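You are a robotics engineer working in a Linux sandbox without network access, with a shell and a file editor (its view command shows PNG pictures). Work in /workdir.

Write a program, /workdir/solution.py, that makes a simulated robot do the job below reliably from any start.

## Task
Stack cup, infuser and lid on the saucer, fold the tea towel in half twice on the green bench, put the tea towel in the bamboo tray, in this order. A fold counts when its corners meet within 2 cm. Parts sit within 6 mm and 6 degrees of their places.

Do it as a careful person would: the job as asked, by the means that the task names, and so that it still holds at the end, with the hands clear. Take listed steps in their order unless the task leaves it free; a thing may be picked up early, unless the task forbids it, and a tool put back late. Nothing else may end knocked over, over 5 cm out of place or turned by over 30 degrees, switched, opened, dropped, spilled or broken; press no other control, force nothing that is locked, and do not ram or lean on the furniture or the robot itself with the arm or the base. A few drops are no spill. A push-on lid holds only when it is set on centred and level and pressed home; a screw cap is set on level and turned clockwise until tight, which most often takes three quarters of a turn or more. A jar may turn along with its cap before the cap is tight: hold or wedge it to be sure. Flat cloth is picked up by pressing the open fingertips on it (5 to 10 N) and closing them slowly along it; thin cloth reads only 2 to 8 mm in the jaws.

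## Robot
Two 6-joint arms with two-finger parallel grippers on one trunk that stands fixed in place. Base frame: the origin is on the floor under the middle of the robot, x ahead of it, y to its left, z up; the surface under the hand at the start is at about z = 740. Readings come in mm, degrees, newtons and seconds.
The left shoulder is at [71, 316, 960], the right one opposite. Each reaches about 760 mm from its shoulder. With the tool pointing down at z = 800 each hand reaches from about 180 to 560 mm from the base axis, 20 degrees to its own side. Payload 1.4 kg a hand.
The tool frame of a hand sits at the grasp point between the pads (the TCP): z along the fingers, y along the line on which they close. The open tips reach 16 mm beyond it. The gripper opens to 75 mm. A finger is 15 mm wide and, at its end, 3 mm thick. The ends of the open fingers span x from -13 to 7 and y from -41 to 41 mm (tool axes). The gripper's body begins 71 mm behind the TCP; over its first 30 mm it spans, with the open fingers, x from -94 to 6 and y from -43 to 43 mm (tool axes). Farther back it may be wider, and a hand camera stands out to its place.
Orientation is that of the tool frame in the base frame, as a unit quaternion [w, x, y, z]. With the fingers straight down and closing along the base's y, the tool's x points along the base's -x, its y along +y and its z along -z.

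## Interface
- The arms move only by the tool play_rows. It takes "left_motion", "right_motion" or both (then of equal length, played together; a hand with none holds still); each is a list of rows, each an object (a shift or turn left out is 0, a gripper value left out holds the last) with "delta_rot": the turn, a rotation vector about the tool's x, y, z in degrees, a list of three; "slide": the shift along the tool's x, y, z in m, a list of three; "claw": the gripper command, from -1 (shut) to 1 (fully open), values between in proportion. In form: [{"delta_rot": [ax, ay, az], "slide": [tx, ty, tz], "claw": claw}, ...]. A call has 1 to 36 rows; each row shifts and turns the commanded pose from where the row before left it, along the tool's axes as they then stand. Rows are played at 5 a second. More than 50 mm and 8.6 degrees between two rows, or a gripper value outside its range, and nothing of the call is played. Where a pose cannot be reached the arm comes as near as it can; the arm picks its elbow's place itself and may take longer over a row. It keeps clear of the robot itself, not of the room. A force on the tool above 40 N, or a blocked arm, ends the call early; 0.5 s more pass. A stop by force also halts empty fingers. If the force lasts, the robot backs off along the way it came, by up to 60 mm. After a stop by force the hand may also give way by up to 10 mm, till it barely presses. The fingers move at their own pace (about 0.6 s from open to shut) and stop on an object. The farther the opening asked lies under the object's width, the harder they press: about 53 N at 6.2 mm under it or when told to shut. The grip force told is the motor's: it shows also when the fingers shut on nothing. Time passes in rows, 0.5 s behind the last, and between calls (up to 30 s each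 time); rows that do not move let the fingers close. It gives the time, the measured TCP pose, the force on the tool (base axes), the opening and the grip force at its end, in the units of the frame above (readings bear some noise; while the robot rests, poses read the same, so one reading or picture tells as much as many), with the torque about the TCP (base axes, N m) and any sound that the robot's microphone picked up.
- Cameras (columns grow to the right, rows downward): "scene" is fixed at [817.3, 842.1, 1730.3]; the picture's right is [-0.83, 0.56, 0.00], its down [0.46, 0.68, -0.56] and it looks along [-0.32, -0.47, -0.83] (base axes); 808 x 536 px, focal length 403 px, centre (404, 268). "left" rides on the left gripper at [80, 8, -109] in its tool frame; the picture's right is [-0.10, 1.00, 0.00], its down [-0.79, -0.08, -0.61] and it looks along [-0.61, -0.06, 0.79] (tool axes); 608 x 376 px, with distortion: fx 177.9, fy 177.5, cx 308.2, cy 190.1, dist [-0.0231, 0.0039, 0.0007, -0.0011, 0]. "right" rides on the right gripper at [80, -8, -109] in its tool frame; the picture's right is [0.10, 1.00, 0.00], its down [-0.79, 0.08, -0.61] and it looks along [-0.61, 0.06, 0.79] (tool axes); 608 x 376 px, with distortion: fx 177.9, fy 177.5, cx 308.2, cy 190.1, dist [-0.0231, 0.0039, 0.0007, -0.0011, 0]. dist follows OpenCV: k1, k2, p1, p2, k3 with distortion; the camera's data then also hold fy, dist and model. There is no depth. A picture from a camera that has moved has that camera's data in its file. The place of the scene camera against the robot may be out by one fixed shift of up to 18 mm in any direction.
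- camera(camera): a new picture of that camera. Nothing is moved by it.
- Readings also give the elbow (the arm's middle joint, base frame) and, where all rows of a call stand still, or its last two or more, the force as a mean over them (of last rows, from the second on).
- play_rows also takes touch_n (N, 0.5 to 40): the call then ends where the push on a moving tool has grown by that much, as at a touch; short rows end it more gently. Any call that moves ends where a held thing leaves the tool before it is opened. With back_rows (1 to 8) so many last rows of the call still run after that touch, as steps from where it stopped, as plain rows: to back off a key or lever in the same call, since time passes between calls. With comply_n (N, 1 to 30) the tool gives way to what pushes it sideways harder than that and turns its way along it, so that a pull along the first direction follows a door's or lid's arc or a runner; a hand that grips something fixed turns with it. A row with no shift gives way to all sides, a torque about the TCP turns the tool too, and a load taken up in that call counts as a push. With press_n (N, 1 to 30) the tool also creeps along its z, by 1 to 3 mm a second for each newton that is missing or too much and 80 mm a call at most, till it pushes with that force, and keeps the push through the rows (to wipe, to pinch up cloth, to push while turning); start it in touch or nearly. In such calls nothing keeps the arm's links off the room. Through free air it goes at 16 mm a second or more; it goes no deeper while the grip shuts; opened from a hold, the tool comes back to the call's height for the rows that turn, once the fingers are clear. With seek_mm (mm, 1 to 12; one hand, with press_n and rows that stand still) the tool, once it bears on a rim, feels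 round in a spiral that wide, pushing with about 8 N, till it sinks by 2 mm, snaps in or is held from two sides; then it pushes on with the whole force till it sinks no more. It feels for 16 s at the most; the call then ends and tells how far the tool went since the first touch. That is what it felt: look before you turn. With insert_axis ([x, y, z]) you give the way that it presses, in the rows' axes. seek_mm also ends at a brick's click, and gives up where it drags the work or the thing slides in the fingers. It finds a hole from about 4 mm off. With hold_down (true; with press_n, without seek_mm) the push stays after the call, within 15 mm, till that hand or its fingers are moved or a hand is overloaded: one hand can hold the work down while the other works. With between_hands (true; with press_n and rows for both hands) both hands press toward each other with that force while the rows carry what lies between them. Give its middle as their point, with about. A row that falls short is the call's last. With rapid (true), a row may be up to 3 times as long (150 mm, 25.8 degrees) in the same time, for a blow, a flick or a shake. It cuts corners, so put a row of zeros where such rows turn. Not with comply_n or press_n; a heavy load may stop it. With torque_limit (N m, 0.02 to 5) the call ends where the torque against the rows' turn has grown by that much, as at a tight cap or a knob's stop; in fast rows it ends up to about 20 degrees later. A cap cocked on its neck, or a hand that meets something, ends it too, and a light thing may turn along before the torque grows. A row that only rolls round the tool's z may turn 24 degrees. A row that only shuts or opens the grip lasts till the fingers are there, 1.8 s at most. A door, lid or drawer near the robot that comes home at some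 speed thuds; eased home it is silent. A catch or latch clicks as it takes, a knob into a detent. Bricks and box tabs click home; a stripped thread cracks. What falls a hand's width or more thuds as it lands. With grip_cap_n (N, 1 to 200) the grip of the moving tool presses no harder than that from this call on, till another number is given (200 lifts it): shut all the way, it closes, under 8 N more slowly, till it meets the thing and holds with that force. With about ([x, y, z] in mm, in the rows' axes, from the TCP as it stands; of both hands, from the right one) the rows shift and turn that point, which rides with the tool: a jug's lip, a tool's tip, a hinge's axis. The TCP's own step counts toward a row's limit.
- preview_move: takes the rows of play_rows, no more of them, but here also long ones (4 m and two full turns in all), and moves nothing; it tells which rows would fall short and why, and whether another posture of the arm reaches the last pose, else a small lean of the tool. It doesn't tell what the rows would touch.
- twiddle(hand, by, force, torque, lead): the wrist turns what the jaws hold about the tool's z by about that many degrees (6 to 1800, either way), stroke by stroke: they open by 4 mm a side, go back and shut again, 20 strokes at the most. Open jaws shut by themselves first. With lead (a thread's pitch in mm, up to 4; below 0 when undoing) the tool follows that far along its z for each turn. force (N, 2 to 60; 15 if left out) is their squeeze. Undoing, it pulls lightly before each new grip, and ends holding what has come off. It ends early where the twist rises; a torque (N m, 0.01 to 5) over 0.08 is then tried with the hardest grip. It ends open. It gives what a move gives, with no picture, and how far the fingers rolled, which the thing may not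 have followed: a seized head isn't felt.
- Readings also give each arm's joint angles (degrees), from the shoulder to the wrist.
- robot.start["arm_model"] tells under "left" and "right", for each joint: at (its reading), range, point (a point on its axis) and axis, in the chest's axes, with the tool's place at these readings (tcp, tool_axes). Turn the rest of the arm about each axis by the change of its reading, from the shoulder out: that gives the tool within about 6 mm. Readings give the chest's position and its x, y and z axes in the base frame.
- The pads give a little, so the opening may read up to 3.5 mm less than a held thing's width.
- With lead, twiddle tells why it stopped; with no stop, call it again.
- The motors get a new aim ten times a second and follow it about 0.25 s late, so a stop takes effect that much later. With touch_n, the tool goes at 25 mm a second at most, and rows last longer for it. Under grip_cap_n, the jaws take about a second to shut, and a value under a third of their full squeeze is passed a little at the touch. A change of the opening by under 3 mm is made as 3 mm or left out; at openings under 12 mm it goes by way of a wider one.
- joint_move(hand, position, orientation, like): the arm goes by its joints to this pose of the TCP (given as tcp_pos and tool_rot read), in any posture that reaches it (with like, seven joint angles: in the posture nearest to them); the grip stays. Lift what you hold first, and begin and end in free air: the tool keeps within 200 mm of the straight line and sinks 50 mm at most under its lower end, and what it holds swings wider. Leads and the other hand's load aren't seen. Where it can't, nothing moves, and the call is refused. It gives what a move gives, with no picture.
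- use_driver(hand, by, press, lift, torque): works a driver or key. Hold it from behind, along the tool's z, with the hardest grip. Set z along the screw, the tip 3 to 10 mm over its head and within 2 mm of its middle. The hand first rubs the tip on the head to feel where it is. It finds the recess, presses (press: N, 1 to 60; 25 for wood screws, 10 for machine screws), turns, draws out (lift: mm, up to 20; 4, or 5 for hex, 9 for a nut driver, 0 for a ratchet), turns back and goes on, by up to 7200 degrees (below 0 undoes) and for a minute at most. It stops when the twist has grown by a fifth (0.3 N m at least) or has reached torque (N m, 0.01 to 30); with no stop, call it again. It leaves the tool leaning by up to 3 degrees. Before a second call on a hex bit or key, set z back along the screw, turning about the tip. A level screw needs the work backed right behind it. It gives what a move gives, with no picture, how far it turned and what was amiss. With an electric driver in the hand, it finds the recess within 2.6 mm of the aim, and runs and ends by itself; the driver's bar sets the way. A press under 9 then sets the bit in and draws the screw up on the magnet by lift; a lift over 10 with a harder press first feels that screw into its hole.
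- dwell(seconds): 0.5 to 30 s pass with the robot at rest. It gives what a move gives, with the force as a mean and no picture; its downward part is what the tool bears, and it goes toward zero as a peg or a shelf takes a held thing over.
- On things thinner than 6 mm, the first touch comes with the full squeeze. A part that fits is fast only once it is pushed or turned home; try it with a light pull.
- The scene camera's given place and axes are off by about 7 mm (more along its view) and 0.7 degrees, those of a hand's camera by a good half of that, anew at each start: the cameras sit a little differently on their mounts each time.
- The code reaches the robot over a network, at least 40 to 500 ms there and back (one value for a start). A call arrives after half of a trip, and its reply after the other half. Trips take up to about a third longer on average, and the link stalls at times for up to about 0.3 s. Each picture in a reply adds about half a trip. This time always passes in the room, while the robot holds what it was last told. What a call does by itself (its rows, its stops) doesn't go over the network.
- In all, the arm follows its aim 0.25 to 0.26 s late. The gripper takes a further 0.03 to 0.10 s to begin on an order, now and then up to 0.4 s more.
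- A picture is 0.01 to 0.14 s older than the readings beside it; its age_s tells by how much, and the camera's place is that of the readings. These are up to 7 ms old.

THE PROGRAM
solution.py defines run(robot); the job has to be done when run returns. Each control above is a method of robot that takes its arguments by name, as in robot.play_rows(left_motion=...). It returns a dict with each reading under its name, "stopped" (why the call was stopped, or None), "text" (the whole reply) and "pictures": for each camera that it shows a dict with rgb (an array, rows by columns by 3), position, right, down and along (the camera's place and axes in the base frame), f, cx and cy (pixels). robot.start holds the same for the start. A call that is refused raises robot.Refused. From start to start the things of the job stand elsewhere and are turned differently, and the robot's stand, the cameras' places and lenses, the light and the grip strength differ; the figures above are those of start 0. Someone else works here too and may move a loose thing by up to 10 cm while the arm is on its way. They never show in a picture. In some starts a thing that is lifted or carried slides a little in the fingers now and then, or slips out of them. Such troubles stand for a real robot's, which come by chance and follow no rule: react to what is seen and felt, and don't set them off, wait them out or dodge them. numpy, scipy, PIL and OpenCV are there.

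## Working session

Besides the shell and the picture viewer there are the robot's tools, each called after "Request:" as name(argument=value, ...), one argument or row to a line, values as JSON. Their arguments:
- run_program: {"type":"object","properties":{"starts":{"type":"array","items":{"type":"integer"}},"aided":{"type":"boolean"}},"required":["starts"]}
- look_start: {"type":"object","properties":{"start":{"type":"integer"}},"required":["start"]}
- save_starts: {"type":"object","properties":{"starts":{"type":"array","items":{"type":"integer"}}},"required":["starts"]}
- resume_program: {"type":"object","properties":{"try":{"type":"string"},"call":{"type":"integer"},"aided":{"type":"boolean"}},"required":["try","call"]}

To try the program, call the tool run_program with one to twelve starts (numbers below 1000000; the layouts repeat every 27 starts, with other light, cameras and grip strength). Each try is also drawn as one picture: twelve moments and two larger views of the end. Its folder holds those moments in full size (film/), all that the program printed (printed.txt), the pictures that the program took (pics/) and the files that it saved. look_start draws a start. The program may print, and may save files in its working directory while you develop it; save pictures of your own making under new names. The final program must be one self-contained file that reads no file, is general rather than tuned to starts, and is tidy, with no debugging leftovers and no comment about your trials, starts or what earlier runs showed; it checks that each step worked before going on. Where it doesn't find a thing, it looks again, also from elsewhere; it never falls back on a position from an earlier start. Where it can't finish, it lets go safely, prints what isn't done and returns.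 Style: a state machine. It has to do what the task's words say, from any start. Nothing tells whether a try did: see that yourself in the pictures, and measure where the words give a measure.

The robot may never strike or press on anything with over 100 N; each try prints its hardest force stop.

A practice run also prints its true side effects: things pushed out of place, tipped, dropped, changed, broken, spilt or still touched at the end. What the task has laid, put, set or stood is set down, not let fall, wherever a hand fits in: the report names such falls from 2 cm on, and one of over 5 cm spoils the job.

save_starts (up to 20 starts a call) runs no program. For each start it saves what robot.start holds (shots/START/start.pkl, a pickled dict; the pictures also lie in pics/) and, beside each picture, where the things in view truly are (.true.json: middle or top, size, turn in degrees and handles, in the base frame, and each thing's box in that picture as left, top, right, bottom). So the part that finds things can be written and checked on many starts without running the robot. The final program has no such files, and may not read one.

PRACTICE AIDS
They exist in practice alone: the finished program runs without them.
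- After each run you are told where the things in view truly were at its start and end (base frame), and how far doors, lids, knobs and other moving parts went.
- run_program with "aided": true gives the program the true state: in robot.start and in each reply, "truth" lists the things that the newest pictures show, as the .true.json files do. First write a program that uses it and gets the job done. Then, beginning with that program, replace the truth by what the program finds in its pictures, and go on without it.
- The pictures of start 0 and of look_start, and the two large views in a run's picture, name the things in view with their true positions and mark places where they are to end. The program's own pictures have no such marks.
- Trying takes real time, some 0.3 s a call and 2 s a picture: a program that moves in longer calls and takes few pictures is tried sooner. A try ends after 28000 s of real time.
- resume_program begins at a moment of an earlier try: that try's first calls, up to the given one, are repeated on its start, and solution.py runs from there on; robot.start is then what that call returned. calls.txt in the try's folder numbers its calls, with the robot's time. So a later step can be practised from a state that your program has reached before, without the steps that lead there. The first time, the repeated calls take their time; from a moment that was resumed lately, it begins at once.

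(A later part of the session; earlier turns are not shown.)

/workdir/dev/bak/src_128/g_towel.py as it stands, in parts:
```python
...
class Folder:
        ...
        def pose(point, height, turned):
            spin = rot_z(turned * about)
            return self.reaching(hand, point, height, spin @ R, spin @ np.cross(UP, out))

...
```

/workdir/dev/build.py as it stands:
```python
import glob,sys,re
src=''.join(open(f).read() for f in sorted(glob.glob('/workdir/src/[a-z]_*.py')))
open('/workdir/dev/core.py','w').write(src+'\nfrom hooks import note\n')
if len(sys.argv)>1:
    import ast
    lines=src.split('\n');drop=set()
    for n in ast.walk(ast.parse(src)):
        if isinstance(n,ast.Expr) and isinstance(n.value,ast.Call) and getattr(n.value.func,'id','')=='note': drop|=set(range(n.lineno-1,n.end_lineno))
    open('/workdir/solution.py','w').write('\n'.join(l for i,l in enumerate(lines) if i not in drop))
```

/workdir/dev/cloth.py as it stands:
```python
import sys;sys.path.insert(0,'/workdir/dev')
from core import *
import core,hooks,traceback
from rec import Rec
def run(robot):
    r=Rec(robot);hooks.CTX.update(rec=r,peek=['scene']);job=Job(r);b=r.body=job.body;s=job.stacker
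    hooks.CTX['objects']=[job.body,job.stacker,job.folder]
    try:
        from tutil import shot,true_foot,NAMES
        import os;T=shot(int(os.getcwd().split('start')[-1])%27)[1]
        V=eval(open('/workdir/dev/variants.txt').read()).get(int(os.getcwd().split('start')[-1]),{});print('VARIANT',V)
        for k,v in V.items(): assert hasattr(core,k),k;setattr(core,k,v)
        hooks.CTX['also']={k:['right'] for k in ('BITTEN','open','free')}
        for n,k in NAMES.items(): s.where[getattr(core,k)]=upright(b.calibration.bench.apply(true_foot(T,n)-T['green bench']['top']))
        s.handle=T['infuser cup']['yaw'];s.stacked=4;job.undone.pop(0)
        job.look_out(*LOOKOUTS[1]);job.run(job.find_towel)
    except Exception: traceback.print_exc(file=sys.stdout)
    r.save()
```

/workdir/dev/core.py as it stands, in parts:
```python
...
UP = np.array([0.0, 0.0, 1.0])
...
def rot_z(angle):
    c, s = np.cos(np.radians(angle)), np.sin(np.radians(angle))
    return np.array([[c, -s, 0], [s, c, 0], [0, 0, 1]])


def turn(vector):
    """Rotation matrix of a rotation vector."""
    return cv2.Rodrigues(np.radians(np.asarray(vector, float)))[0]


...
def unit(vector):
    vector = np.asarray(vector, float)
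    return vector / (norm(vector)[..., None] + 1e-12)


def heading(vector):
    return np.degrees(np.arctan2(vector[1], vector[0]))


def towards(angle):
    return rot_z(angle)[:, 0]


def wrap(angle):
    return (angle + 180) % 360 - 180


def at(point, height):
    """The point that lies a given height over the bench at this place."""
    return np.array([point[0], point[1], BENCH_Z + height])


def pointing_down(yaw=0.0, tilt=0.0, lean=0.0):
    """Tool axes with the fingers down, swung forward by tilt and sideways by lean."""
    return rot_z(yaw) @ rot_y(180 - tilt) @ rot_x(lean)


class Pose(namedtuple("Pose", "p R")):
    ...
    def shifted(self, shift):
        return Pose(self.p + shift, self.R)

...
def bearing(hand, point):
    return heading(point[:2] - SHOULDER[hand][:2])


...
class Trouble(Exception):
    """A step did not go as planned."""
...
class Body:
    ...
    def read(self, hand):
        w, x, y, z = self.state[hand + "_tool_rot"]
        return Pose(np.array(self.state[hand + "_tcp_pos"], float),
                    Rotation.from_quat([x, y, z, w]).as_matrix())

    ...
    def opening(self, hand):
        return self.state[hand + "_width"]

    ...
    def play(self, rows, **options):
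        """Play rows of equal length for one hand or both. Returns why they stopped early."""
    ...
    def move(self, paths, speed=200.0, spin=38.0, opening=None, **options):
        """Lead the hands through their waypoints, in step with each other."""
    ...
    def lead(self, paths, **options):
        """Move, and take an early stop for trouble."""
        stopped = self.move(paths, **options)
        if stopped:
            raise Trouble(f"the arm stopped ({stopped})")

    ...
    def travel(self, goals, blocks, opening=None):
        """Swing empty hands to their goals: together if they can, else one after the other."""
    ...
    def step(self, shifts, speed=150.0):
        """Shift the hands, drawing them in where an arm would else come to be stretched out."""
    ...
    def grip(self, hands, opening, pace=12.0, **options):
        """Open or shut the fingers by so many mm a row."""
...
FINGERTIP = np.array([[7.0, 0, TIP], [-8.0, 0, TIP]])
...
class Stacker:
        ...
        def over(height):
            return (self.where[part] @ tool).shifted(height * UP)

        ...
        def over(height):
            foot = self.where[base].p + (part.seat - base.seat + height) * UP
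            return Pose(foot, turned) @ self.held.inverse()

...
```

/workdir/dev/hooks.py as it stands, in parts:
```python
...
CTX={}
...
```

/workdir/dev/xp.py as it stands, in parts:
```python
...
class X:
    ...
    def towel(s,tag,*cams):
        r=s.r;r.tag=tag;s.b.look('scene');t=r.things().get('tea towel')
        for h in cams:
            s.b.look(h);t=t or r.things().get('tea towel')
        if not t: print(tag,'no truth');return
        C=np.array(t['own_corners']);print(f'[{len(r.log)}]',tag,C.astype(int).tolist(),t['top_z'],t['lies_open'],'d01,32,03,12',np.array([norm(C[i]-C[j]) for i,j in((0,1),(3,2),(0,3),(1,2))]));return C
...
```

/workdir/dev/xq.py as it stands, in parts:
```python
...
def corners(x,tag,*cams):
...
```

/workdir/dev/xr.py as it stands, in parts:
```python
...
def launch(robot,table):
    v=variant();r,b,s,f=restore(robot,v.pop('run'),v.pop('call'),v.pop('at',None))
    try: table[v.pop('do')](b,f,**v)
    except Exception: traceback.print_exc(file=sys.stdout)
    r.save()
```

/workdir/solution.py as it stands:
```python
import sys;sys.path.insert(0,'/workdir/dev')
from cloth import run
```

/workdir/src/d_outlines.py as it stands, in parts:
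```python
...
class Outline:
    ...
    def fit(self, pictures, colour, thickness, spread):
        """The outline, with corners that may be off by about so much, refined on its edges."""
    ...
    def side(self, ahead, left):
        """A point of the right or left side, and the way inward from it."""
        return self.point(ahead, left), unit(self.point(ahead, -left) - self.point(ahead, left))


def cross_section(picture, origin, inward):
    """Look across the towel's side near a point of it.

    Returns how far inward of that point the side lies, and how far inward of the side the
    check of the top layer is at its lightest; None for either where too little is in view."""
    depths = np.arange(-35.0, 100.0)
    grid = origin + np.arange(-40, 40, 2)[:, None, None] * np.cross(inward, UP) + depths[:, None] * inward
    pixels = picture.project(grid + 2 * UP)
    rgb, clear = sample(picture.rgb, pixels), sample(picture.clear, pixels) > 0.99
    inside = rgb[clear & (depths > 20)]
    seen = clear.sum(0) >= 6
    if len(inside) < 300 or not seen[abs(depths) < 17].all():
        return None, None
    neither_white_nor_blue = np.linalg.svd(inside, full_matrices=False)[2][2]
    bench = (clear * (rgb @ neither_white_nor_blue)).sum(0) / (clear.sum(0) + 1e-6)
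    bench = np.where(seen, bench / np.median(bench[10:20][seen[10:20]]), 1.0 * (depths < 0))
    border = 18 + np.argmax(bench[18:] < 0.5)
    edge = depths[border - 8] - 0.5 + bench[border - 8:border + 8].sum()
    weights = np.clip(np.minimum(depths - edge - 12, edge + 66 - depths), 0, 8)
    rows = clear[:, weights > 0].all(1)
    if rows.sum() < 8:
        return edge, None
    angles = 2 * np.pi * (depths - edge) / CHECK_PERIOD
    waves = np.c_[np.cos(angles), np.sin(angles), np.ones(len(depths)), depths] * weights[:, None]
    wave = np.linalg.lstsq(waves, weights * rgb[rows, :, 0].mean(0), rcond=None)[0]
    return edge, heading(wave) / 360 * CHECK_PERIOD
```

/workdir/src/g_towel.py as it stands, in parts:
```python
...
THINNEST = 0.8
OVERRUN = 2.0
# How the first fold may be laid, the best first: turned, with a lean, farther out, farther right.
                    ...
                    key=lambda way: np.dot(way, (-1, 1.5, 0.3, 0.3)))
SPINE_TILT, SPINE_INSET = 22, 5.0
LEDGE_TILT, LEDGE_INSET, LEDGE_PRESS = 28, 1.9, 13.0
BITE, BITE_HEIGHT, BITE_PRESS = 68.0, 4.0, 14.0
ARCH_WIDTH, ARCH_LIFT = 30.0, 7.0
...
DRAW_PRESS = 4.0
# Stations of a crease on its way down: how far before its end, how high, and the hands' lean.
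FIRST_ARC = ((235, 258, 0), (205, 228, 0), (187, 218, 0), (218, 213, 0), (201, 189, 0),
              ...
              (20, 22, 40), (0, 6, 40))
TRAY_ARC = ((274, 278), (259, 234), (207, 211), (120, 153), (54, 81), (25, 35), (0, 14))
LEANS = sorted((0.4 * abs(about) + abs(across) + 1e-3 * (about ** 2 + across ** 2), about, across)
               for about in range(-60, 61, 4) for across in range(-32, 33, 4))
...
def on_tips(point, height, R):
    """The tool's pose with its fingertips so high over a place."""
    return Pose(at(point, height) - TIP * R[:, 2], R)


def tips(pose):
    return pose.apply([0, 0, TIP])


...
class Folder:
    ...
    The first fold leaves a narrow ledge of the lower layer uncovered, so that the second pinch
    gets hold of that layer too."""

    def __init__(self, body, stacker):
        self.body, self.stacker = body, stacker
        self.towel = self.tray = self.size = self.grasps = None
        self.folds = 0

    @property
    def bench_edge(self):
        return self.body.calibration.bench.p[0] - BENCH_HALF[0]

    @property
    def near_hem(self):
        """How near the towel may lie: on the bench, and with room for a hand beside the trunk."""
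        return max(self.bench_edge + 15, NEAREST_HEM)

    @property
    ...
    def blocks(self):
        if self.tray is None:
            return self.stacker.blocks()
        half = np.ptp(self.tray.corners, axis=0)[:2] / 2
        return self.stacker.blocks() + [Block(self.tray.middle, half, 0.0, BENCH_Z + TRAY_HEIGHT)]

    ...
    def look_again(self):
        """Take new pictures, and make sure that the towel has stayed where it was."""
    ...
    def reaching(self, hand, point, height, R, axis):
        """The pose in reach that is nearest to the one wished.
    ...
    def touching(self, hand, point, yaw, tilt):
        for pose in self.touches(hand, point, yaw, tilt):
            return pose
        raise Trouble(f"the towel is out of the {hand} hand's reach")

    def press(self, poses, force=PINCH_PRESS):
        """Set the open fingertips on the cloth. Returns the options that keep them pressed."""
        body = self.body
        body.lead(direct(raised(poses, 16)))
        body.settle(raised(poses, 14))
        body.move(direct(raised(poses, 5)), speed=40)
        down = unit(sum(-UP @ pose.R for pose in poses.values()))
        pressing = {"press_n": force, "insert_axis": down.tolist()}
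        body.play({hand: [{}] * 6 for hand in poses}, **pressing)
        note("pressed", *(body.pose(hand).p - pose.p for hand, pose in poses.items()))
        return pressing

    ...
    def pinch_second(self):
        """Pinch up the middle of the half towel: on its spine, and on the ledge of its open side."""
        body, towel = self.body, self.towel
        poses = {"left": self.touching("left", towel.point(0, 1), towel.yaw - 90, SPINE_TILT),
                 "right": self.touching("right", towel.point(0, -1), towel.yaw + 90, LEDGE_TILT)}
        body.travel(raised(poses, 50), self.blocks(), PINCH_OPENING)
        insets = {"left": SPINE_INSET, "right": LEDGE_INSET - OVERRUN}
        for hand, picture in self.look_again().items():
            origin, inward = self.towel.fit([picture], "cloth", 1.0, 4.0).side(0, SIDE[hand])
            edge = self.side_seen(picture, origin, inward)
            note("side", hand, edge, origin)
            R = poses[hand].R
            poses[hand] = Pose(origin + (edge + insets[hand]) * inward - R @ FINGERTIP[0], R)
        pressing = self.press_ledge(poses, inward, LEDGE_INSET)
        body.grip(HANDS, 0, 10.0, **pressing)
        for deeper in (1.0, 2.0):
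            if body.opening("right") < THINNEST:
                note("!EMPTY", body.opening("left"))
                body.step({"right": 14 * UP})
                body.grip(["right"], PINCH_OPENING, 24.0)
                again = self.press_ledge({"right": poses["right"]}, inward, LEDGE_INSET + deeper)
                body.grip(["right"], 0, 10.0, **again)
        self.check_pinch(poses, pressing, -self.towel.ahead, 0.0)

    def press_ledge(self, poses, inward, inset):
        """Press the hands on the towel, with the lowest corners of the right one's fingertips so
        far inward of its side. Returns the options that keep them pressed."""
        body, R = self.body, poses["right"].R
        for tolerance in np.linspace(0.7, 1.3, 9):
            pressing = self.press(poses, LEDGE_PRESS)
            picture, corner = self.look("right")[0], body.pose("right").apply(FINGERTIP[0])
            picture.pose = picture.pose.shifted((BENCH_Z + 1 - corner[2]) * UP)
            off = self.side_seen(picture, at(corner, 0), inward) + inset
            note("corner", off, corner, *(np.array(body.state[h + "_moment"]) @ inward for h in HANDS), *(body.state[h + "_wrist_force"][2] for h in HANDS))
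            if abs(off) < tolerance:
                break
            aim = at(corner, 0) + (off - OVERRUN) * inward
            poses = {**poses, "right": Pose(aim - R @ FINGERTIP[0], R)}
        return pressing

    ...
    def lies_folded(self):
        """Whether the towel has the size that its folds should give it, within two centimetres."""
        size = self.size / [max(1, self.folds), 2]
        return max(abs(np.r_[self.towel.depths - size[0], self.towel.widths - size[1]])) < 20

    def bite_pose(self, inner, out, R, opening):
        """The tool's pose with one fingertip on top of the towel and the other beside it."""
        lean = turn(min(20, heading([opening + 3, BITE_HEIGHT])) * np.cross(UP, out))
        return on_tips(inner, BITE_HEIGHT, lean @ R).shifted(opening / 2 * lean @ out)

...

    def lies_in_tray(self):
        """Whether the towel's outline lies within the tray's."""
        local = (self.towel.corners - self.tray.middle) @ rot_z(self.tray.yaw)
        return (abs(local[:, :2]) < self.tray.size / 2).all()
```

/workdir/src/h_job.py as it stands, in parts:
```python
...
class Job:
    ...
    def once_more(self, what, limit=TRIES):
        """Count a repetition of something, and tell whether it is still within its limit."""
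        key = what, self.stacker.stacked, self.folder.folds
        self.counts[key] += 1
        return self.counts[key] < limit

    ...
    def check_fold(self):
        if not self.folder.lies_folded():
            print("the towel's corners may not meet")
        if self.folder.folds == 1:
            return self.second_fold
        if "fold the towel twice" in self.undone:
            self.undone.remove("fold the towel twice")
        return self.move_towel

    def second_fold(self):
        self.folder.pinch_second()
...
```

View /tmp/a.png

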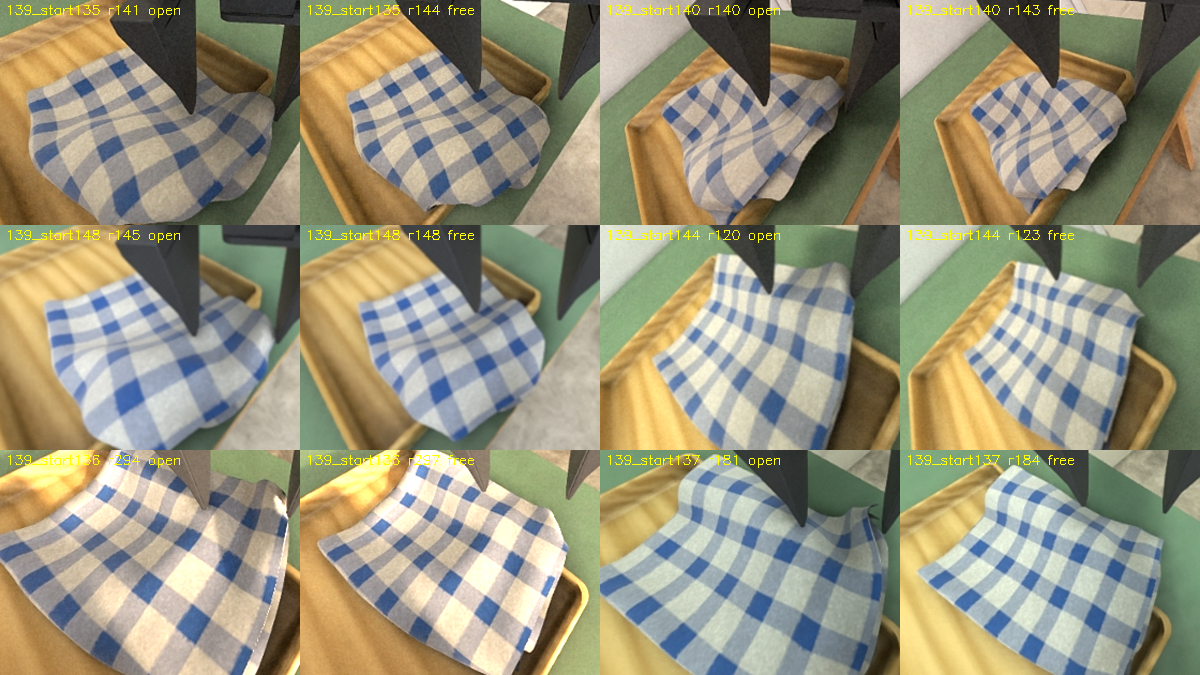

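```bash
cd /workdir; cp -r src dev/bak/src_139; python3 - <<'E'
p='src/g_towel.py';s=open(p).read()
def rep(a,b):
    global s
    assert s.count(a)==1,a
    s=s.replace(a,b)
rep("LEDGE_TILT, LEDGE_INSET, LEDGE_PRESS = 28, 1.9, 13.0","LEDGE_TILT, LEDGE_INSET, LEDGE_PRESS = 28, 2.6, 11.0")
rep("SPINE_TILT, SPINE_INSET = 22, 5.0","SPINE_TILT, SPINE_INSET = 22, 1.5")
rep("OVERRUN = 2.0","OVERRUN = 2.6")
a=s.index("BITE, BITE_HEIGHT, BITE_PRESS =");b=s.index("# Stations of a crease")
s=s[:a]+"""BITE, BITE_HEIGHT, BITE_PRESS = 50.0, 4.0, 12.0
RUN_UP, TURN_OPENING, TURN_PRESS = 70.0, 70.0, 5.0
TOW_HEIGHT, TOW_LEAN, TOW_END, TOW_SPEED = 60.0, 0.0, 12.0, 80.0
"""+s[b:]
rep("TRAY_ARC = ((274, 278), (259, 234), (207, 211), (120, 153), (54, 81), (25, 35), (0, 14))\n","")
rep("self.towel = self.tray = self.size = self.grasps = None","self.towel = self.tray = self.size = self.grasps = self.crease = None")
rep("""        self.grasps = None
        self.folds += 1""","""        self.grasps, self.crease = None, way
        self.folds += 1""")
rep("""        body, R = self.body, poses["right"].R
        for tolerance in np.linspace(0.7, 1.3, 9):""","""        body = self.body
        for tolerance in np.linspace(0.8, 1.4, 7):""")
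rep("""            aim = at(corner, 0) + (off - OVERRUN) * inward
            poses = {**poses, "right": Pose(aim - R @ FINGERTIP[0], R)}
""","""            poses["right"] = poses["right"].shifted(0.8 * off * inward)
""")
rep("""        for deeper in (1.0, 2.0):
            if body.opening("right") < THINNEST:""","""        for deeper in (1.0, 2.0):
            if body.opening("right") < 2.0:""")
a=s.index("    @property\n    def diagonal");b=s.index("    def lies_in_tray")
s=s[:a]+'''    def line_up(self):
        """Turn the folded towel under two fingertips, until its crease faces the tray."""
        body, hand = self.body, "right"
        wall, inward = self.tray.side(0, 1)
        goal = wall - (self.size[0] / 4 + RUN_UP) * inward
        start, about = self.towel.middle, wrap(heading(inward) - heading(self.towel.facing(self.crease)[1]))
        path = [on_tips(start + share * (goal - start), BITE_HEIGHT,
                        pointing_down(bearing(hand, start) + (share - 0.5) * about))
                for share in np.linspace(0, 1, 7)]
        body.travel({hand: path[0].shifted(60 * UP)}, self.blocks(), TURN_OPENING)
        self.look_again()
        pressing = self.press({hand: path[0]}, TURN_PRESS)
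        sunk = (body.pose(hand).p - path[0].p) * UP
        body.move({hand: [pose.shifted(sunk) for pose in path[1:]]}, speed=50, spin=25, **pressing)
        body.step({hand: 60 * UP})
        self.crease = inward
        note("!TURNED", about, goal)

    def lined_up(self):
        """Whether the towel's crease lies before the tray's side."""
        (wall, inward), (edge, out) = self.tray.side(0, 1), self.towel.facing(self.crease)
        note("lined", (wall - edge) @ inward, (wall - edge) @ self.tray.ahead, heading(out))
        return (abs(wrap(heading(out) - heading(inward))) < 25 and (wall - edge) @ inward > 35
                and abs((wall - edge) @ self.tray.ahead) < 35)

    def bite(self):
        """Take the middle of the crease, where all layers are wrapped in one.

        One fingertip pins the layers, and the other sweeps the crease up against it."""
        body, hand = self.body, "right"
        edge, out = self.towel.facing(self.crease)
        inner, R = edge - BITE * out, self.touching(hand, edge, heading(out) + 90, 0).R
        body.travel({hand: self.bite_pose(inner, out, R, BITE + 16).shifted(70 * UP)},
                    self.blocks(), BITE + 16)
        inner = self.towel.fit([self.look_again()[hand]], "cloth", 5.0, 4.0).facing(out)[0] - BITE * out
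        note("bite at", inner, out)
        start = self.bite_pose(inner, out, R, BITE + 16).shifted(2 * UP)
        pressing = self.press({hand: start}, BITE_PRESS)
        for _ in range(5):
            widths = np.linspace(body.opening(hand), 0, 1 + max(2, int(body.opening(hand) / 4)))
            poses = [self.bite_pose(inner, out, R, max(width, 6)) for width in widths]
            if not body.play({hand: list(map(row, poses, poses[1:], widths[1:])) + [{}] * 2}, **pressing):
                break
        note("!BITTEN", body.opening(hand))
        if body.opening(hand) < 1.5:
            body.grip([hand], BITE, 10.0)
            raise Trouble("the fingers did not take the towel's crease")
        self.grasps, self.crease = {hand: on_tips(inner, 0, R)}, out

    def put_in_tray(self):
        """Draw the towel by its crease over the tray's side, and lay it down within."""
        body, hand = self.body, "right"
        start, (wall, way) = tips(self.grasps[hand]), self.tray.side(0, 1)
        R = rot_z(heading(way) - heading(self.crease)) @ self.grasps[hand].R
        end, axis = self.tray.middle + (self.size[0] / 4 + 14 - BITE) * way, np.cross(UP, way)
        stations = [(start + 4 * way, 16, 0), (wall - 70 * way, 0.75 * TOW_HEIGHT, 1), (wall - 20 * way, TOW_HEIGHT, 1),
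                    (wall + 30 * way, TOW_HEIGHT, 1), (wall + 80 * way, (TOW_HEIGHT + 40) / 2, 1), (end - 25 * way, 32, 1), (end, TOW_END, 1)]
        path = [self.reaching(hand, point, height, turn(share * TOW_LEAN * axis) @ R, axis)
                for point, height, share in stations]
        body.lead({hand: path[:3]}, speed=TOW_SPEED)
        note("!over", body.opening(hand))
        body.lead({hand: path[3:]}, speed=TOW_SPEED)
        note("!laid", body.opening(hand))
        body.grip([hand], 36, 12.0)
        self.grasps = None
        body.step({hand: -50 * body.pose(hand).R[:, 2]}, 120)
        body.step({hand: 70 * UP})
        note("!END")

'''+s[b:]
rep("""        size = self.size / [max(1, self.folds), 2]
        return max(""","""        size = self.size / [max(1, self.folds), 2]
        if abs(self.crease @ self.towel.ahead) < 0.7 and self.folds == 2:
            size = size[::-1]
        return max(""")
open(p,'w').write(s)
p='src/d_outlines.py';s=open(p).read()
rep('''def cross_section(''','''    def facing(self, way):
        """The middle of the side that faces most nearly this way, and the way outward from it."""
        along = np.roll(self.corners, -1, axis=0) - self.corners
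        outward = unit(np.cross(along, UP))
        k = np.argmax(outward @ way)
        return self.corners[k] + along[k] / 2, outward[k]


def cross_section(''')
s=s.replace("self.point(ahead, left))\n\n\n    def facing","self.point(ahead, left))\n\n    def facing")
open(p,'w').write(s)
p='src/h_job.py';s=open(p).read()
rep('''        return self.move_towel

''','''        return self.move_towel if self.folder.lined_up() or not self.once_more("turn", 3) else self.turn_towel

    def turn_towel(self):
        self.folder.line_up()
        return self.find_towel

''')
open(p,'w').write(s)
E
python3 dev/build.py; cat > dev/x12.py <<'E'
from xr import *
note=hooks.note
def go(b,f,st='line_up survey lined_up bite put_in_tray',**over):
    for k,v in over.items(): assert hasattr(core,k),k;setattr(core,k,v)
    if getattr(f,'crease',None) is None: f.crease=towards(180)
    hooks.CTX['also']={k:['right','left'] for k in ('TURNED','BITTEN','over','laid','END')}
    for s in st.split(): getattr(f,s)()
def run(robot): launch(robot,globals())
E
echo "dict(run='131_start17',call=118,do='go')" > dev/queue.txt; printf "import sys;sys.path.insert(0,'/workdir/dev')\nfrom x12 import run\n" > solution.py
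```

```text
(no output)
```

Request:
resume_program(
  try="131_start17",
  call=118,
  aided=true,
)

```text
start 17: the program ran to its end; ended at 181 s after 46 calls; force stops 0; side effects: none; picture: runs/140_start17/film.png
truly, at the start (base frame, mm): saucer middle [460.0, 343.0, 748.0], turned -80.0 degrees; infuser cup middle [242.0, 377.0, 776.0], turned 62.0 degrees; steel infuser middle [599.0, 383.0, 769.0], turned 141.0 degrees; cup lid middle [731.0, 358.0, 755.0], turned 56.0 degrees; tea towel middle [378.0, -3.0, 741.0], its own corners [[230.0, -234.0, 741.0], [540.0, -228.0, 741.0], [529.0, 230.0, 741.0], [215.0, 221.0, 743.0]], 99% lying open; green bench top [545.0, 0.0, 740.0], turned -90.0 degrees; linen tray top [395.0, -370.0, 745.0], turned -90.0 degrees; bamboo tray middle [395.0, -370.0, 755.0], turned -90.0 degrees
truly, at the end (base frame, mm): saucer middle [460.0, 343.0, 748.0], turned -80.0 degrees; infuser cup middle [242.0, 377.0, 776.0], turned 62.0 degrees; steel infuser middle [599.0, 383.0, 769.0], turned 141.0 degrees; cup lid middle [731.0, 358.0, 755.0], turned 56.0 degrees; tea towel middle [405.0, -342.0, 757.0], its own corners [[442.0, -439.0, 746.0], [448.0, -460.0, 760.0], [435.0, -461.0, 747.0], [434.0, -452.0, 754.0]], 24% lying open; green bench top [545.0, 0.0, 740.0], turned -90.0 degrees; linen tray top [395.0, -370.0, 745.0], turned -90.0 degrees; bamboo tray middle [395.0, -370.0, 755.0], turned -90.0 degrees
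VARIANT dict(run='131_start17',call=118,do='go')
[129 143] !TURNED 87.63 [398.6,-109.8,740.0] || GAP 19.2 [[-10,0,-2],[-1,5,2],[8,-5,1],[2,0,-1]] at [525,-111,743] top 767.0
[147 165] !BITTEN 6.60 || GAP 36.4 [[-10,-5,-7],[11,17,13],[2,-10,0],[-4,-2,-5]] at [494,-127,748] top 775.0
[161 180] !END || GAP 25.9 [[2,14,-6],[8,-7,8],[-5,-8,-5],[-6,1,2]] at [443,-453,752] top 791.0
```

```bash
cd /workdir; cat solution.py; wc -l src/*.py; ls runs | tail -5
```

```text
import sys;sys.path.insert(0,'/workdir/dev')
from x12 import run
  208 src/a_geometry.py
  385 src/b_pictures.py
  170 src/c_parts.py
  128 src/d_outlines.py
  214 src/e_body.py
  273 src/f_stack.py
  454 src/g_towel.py
  133 src/h_job.py
 1965 total
139_start152
139_start154
139_start158
139_start160
140_start17
```

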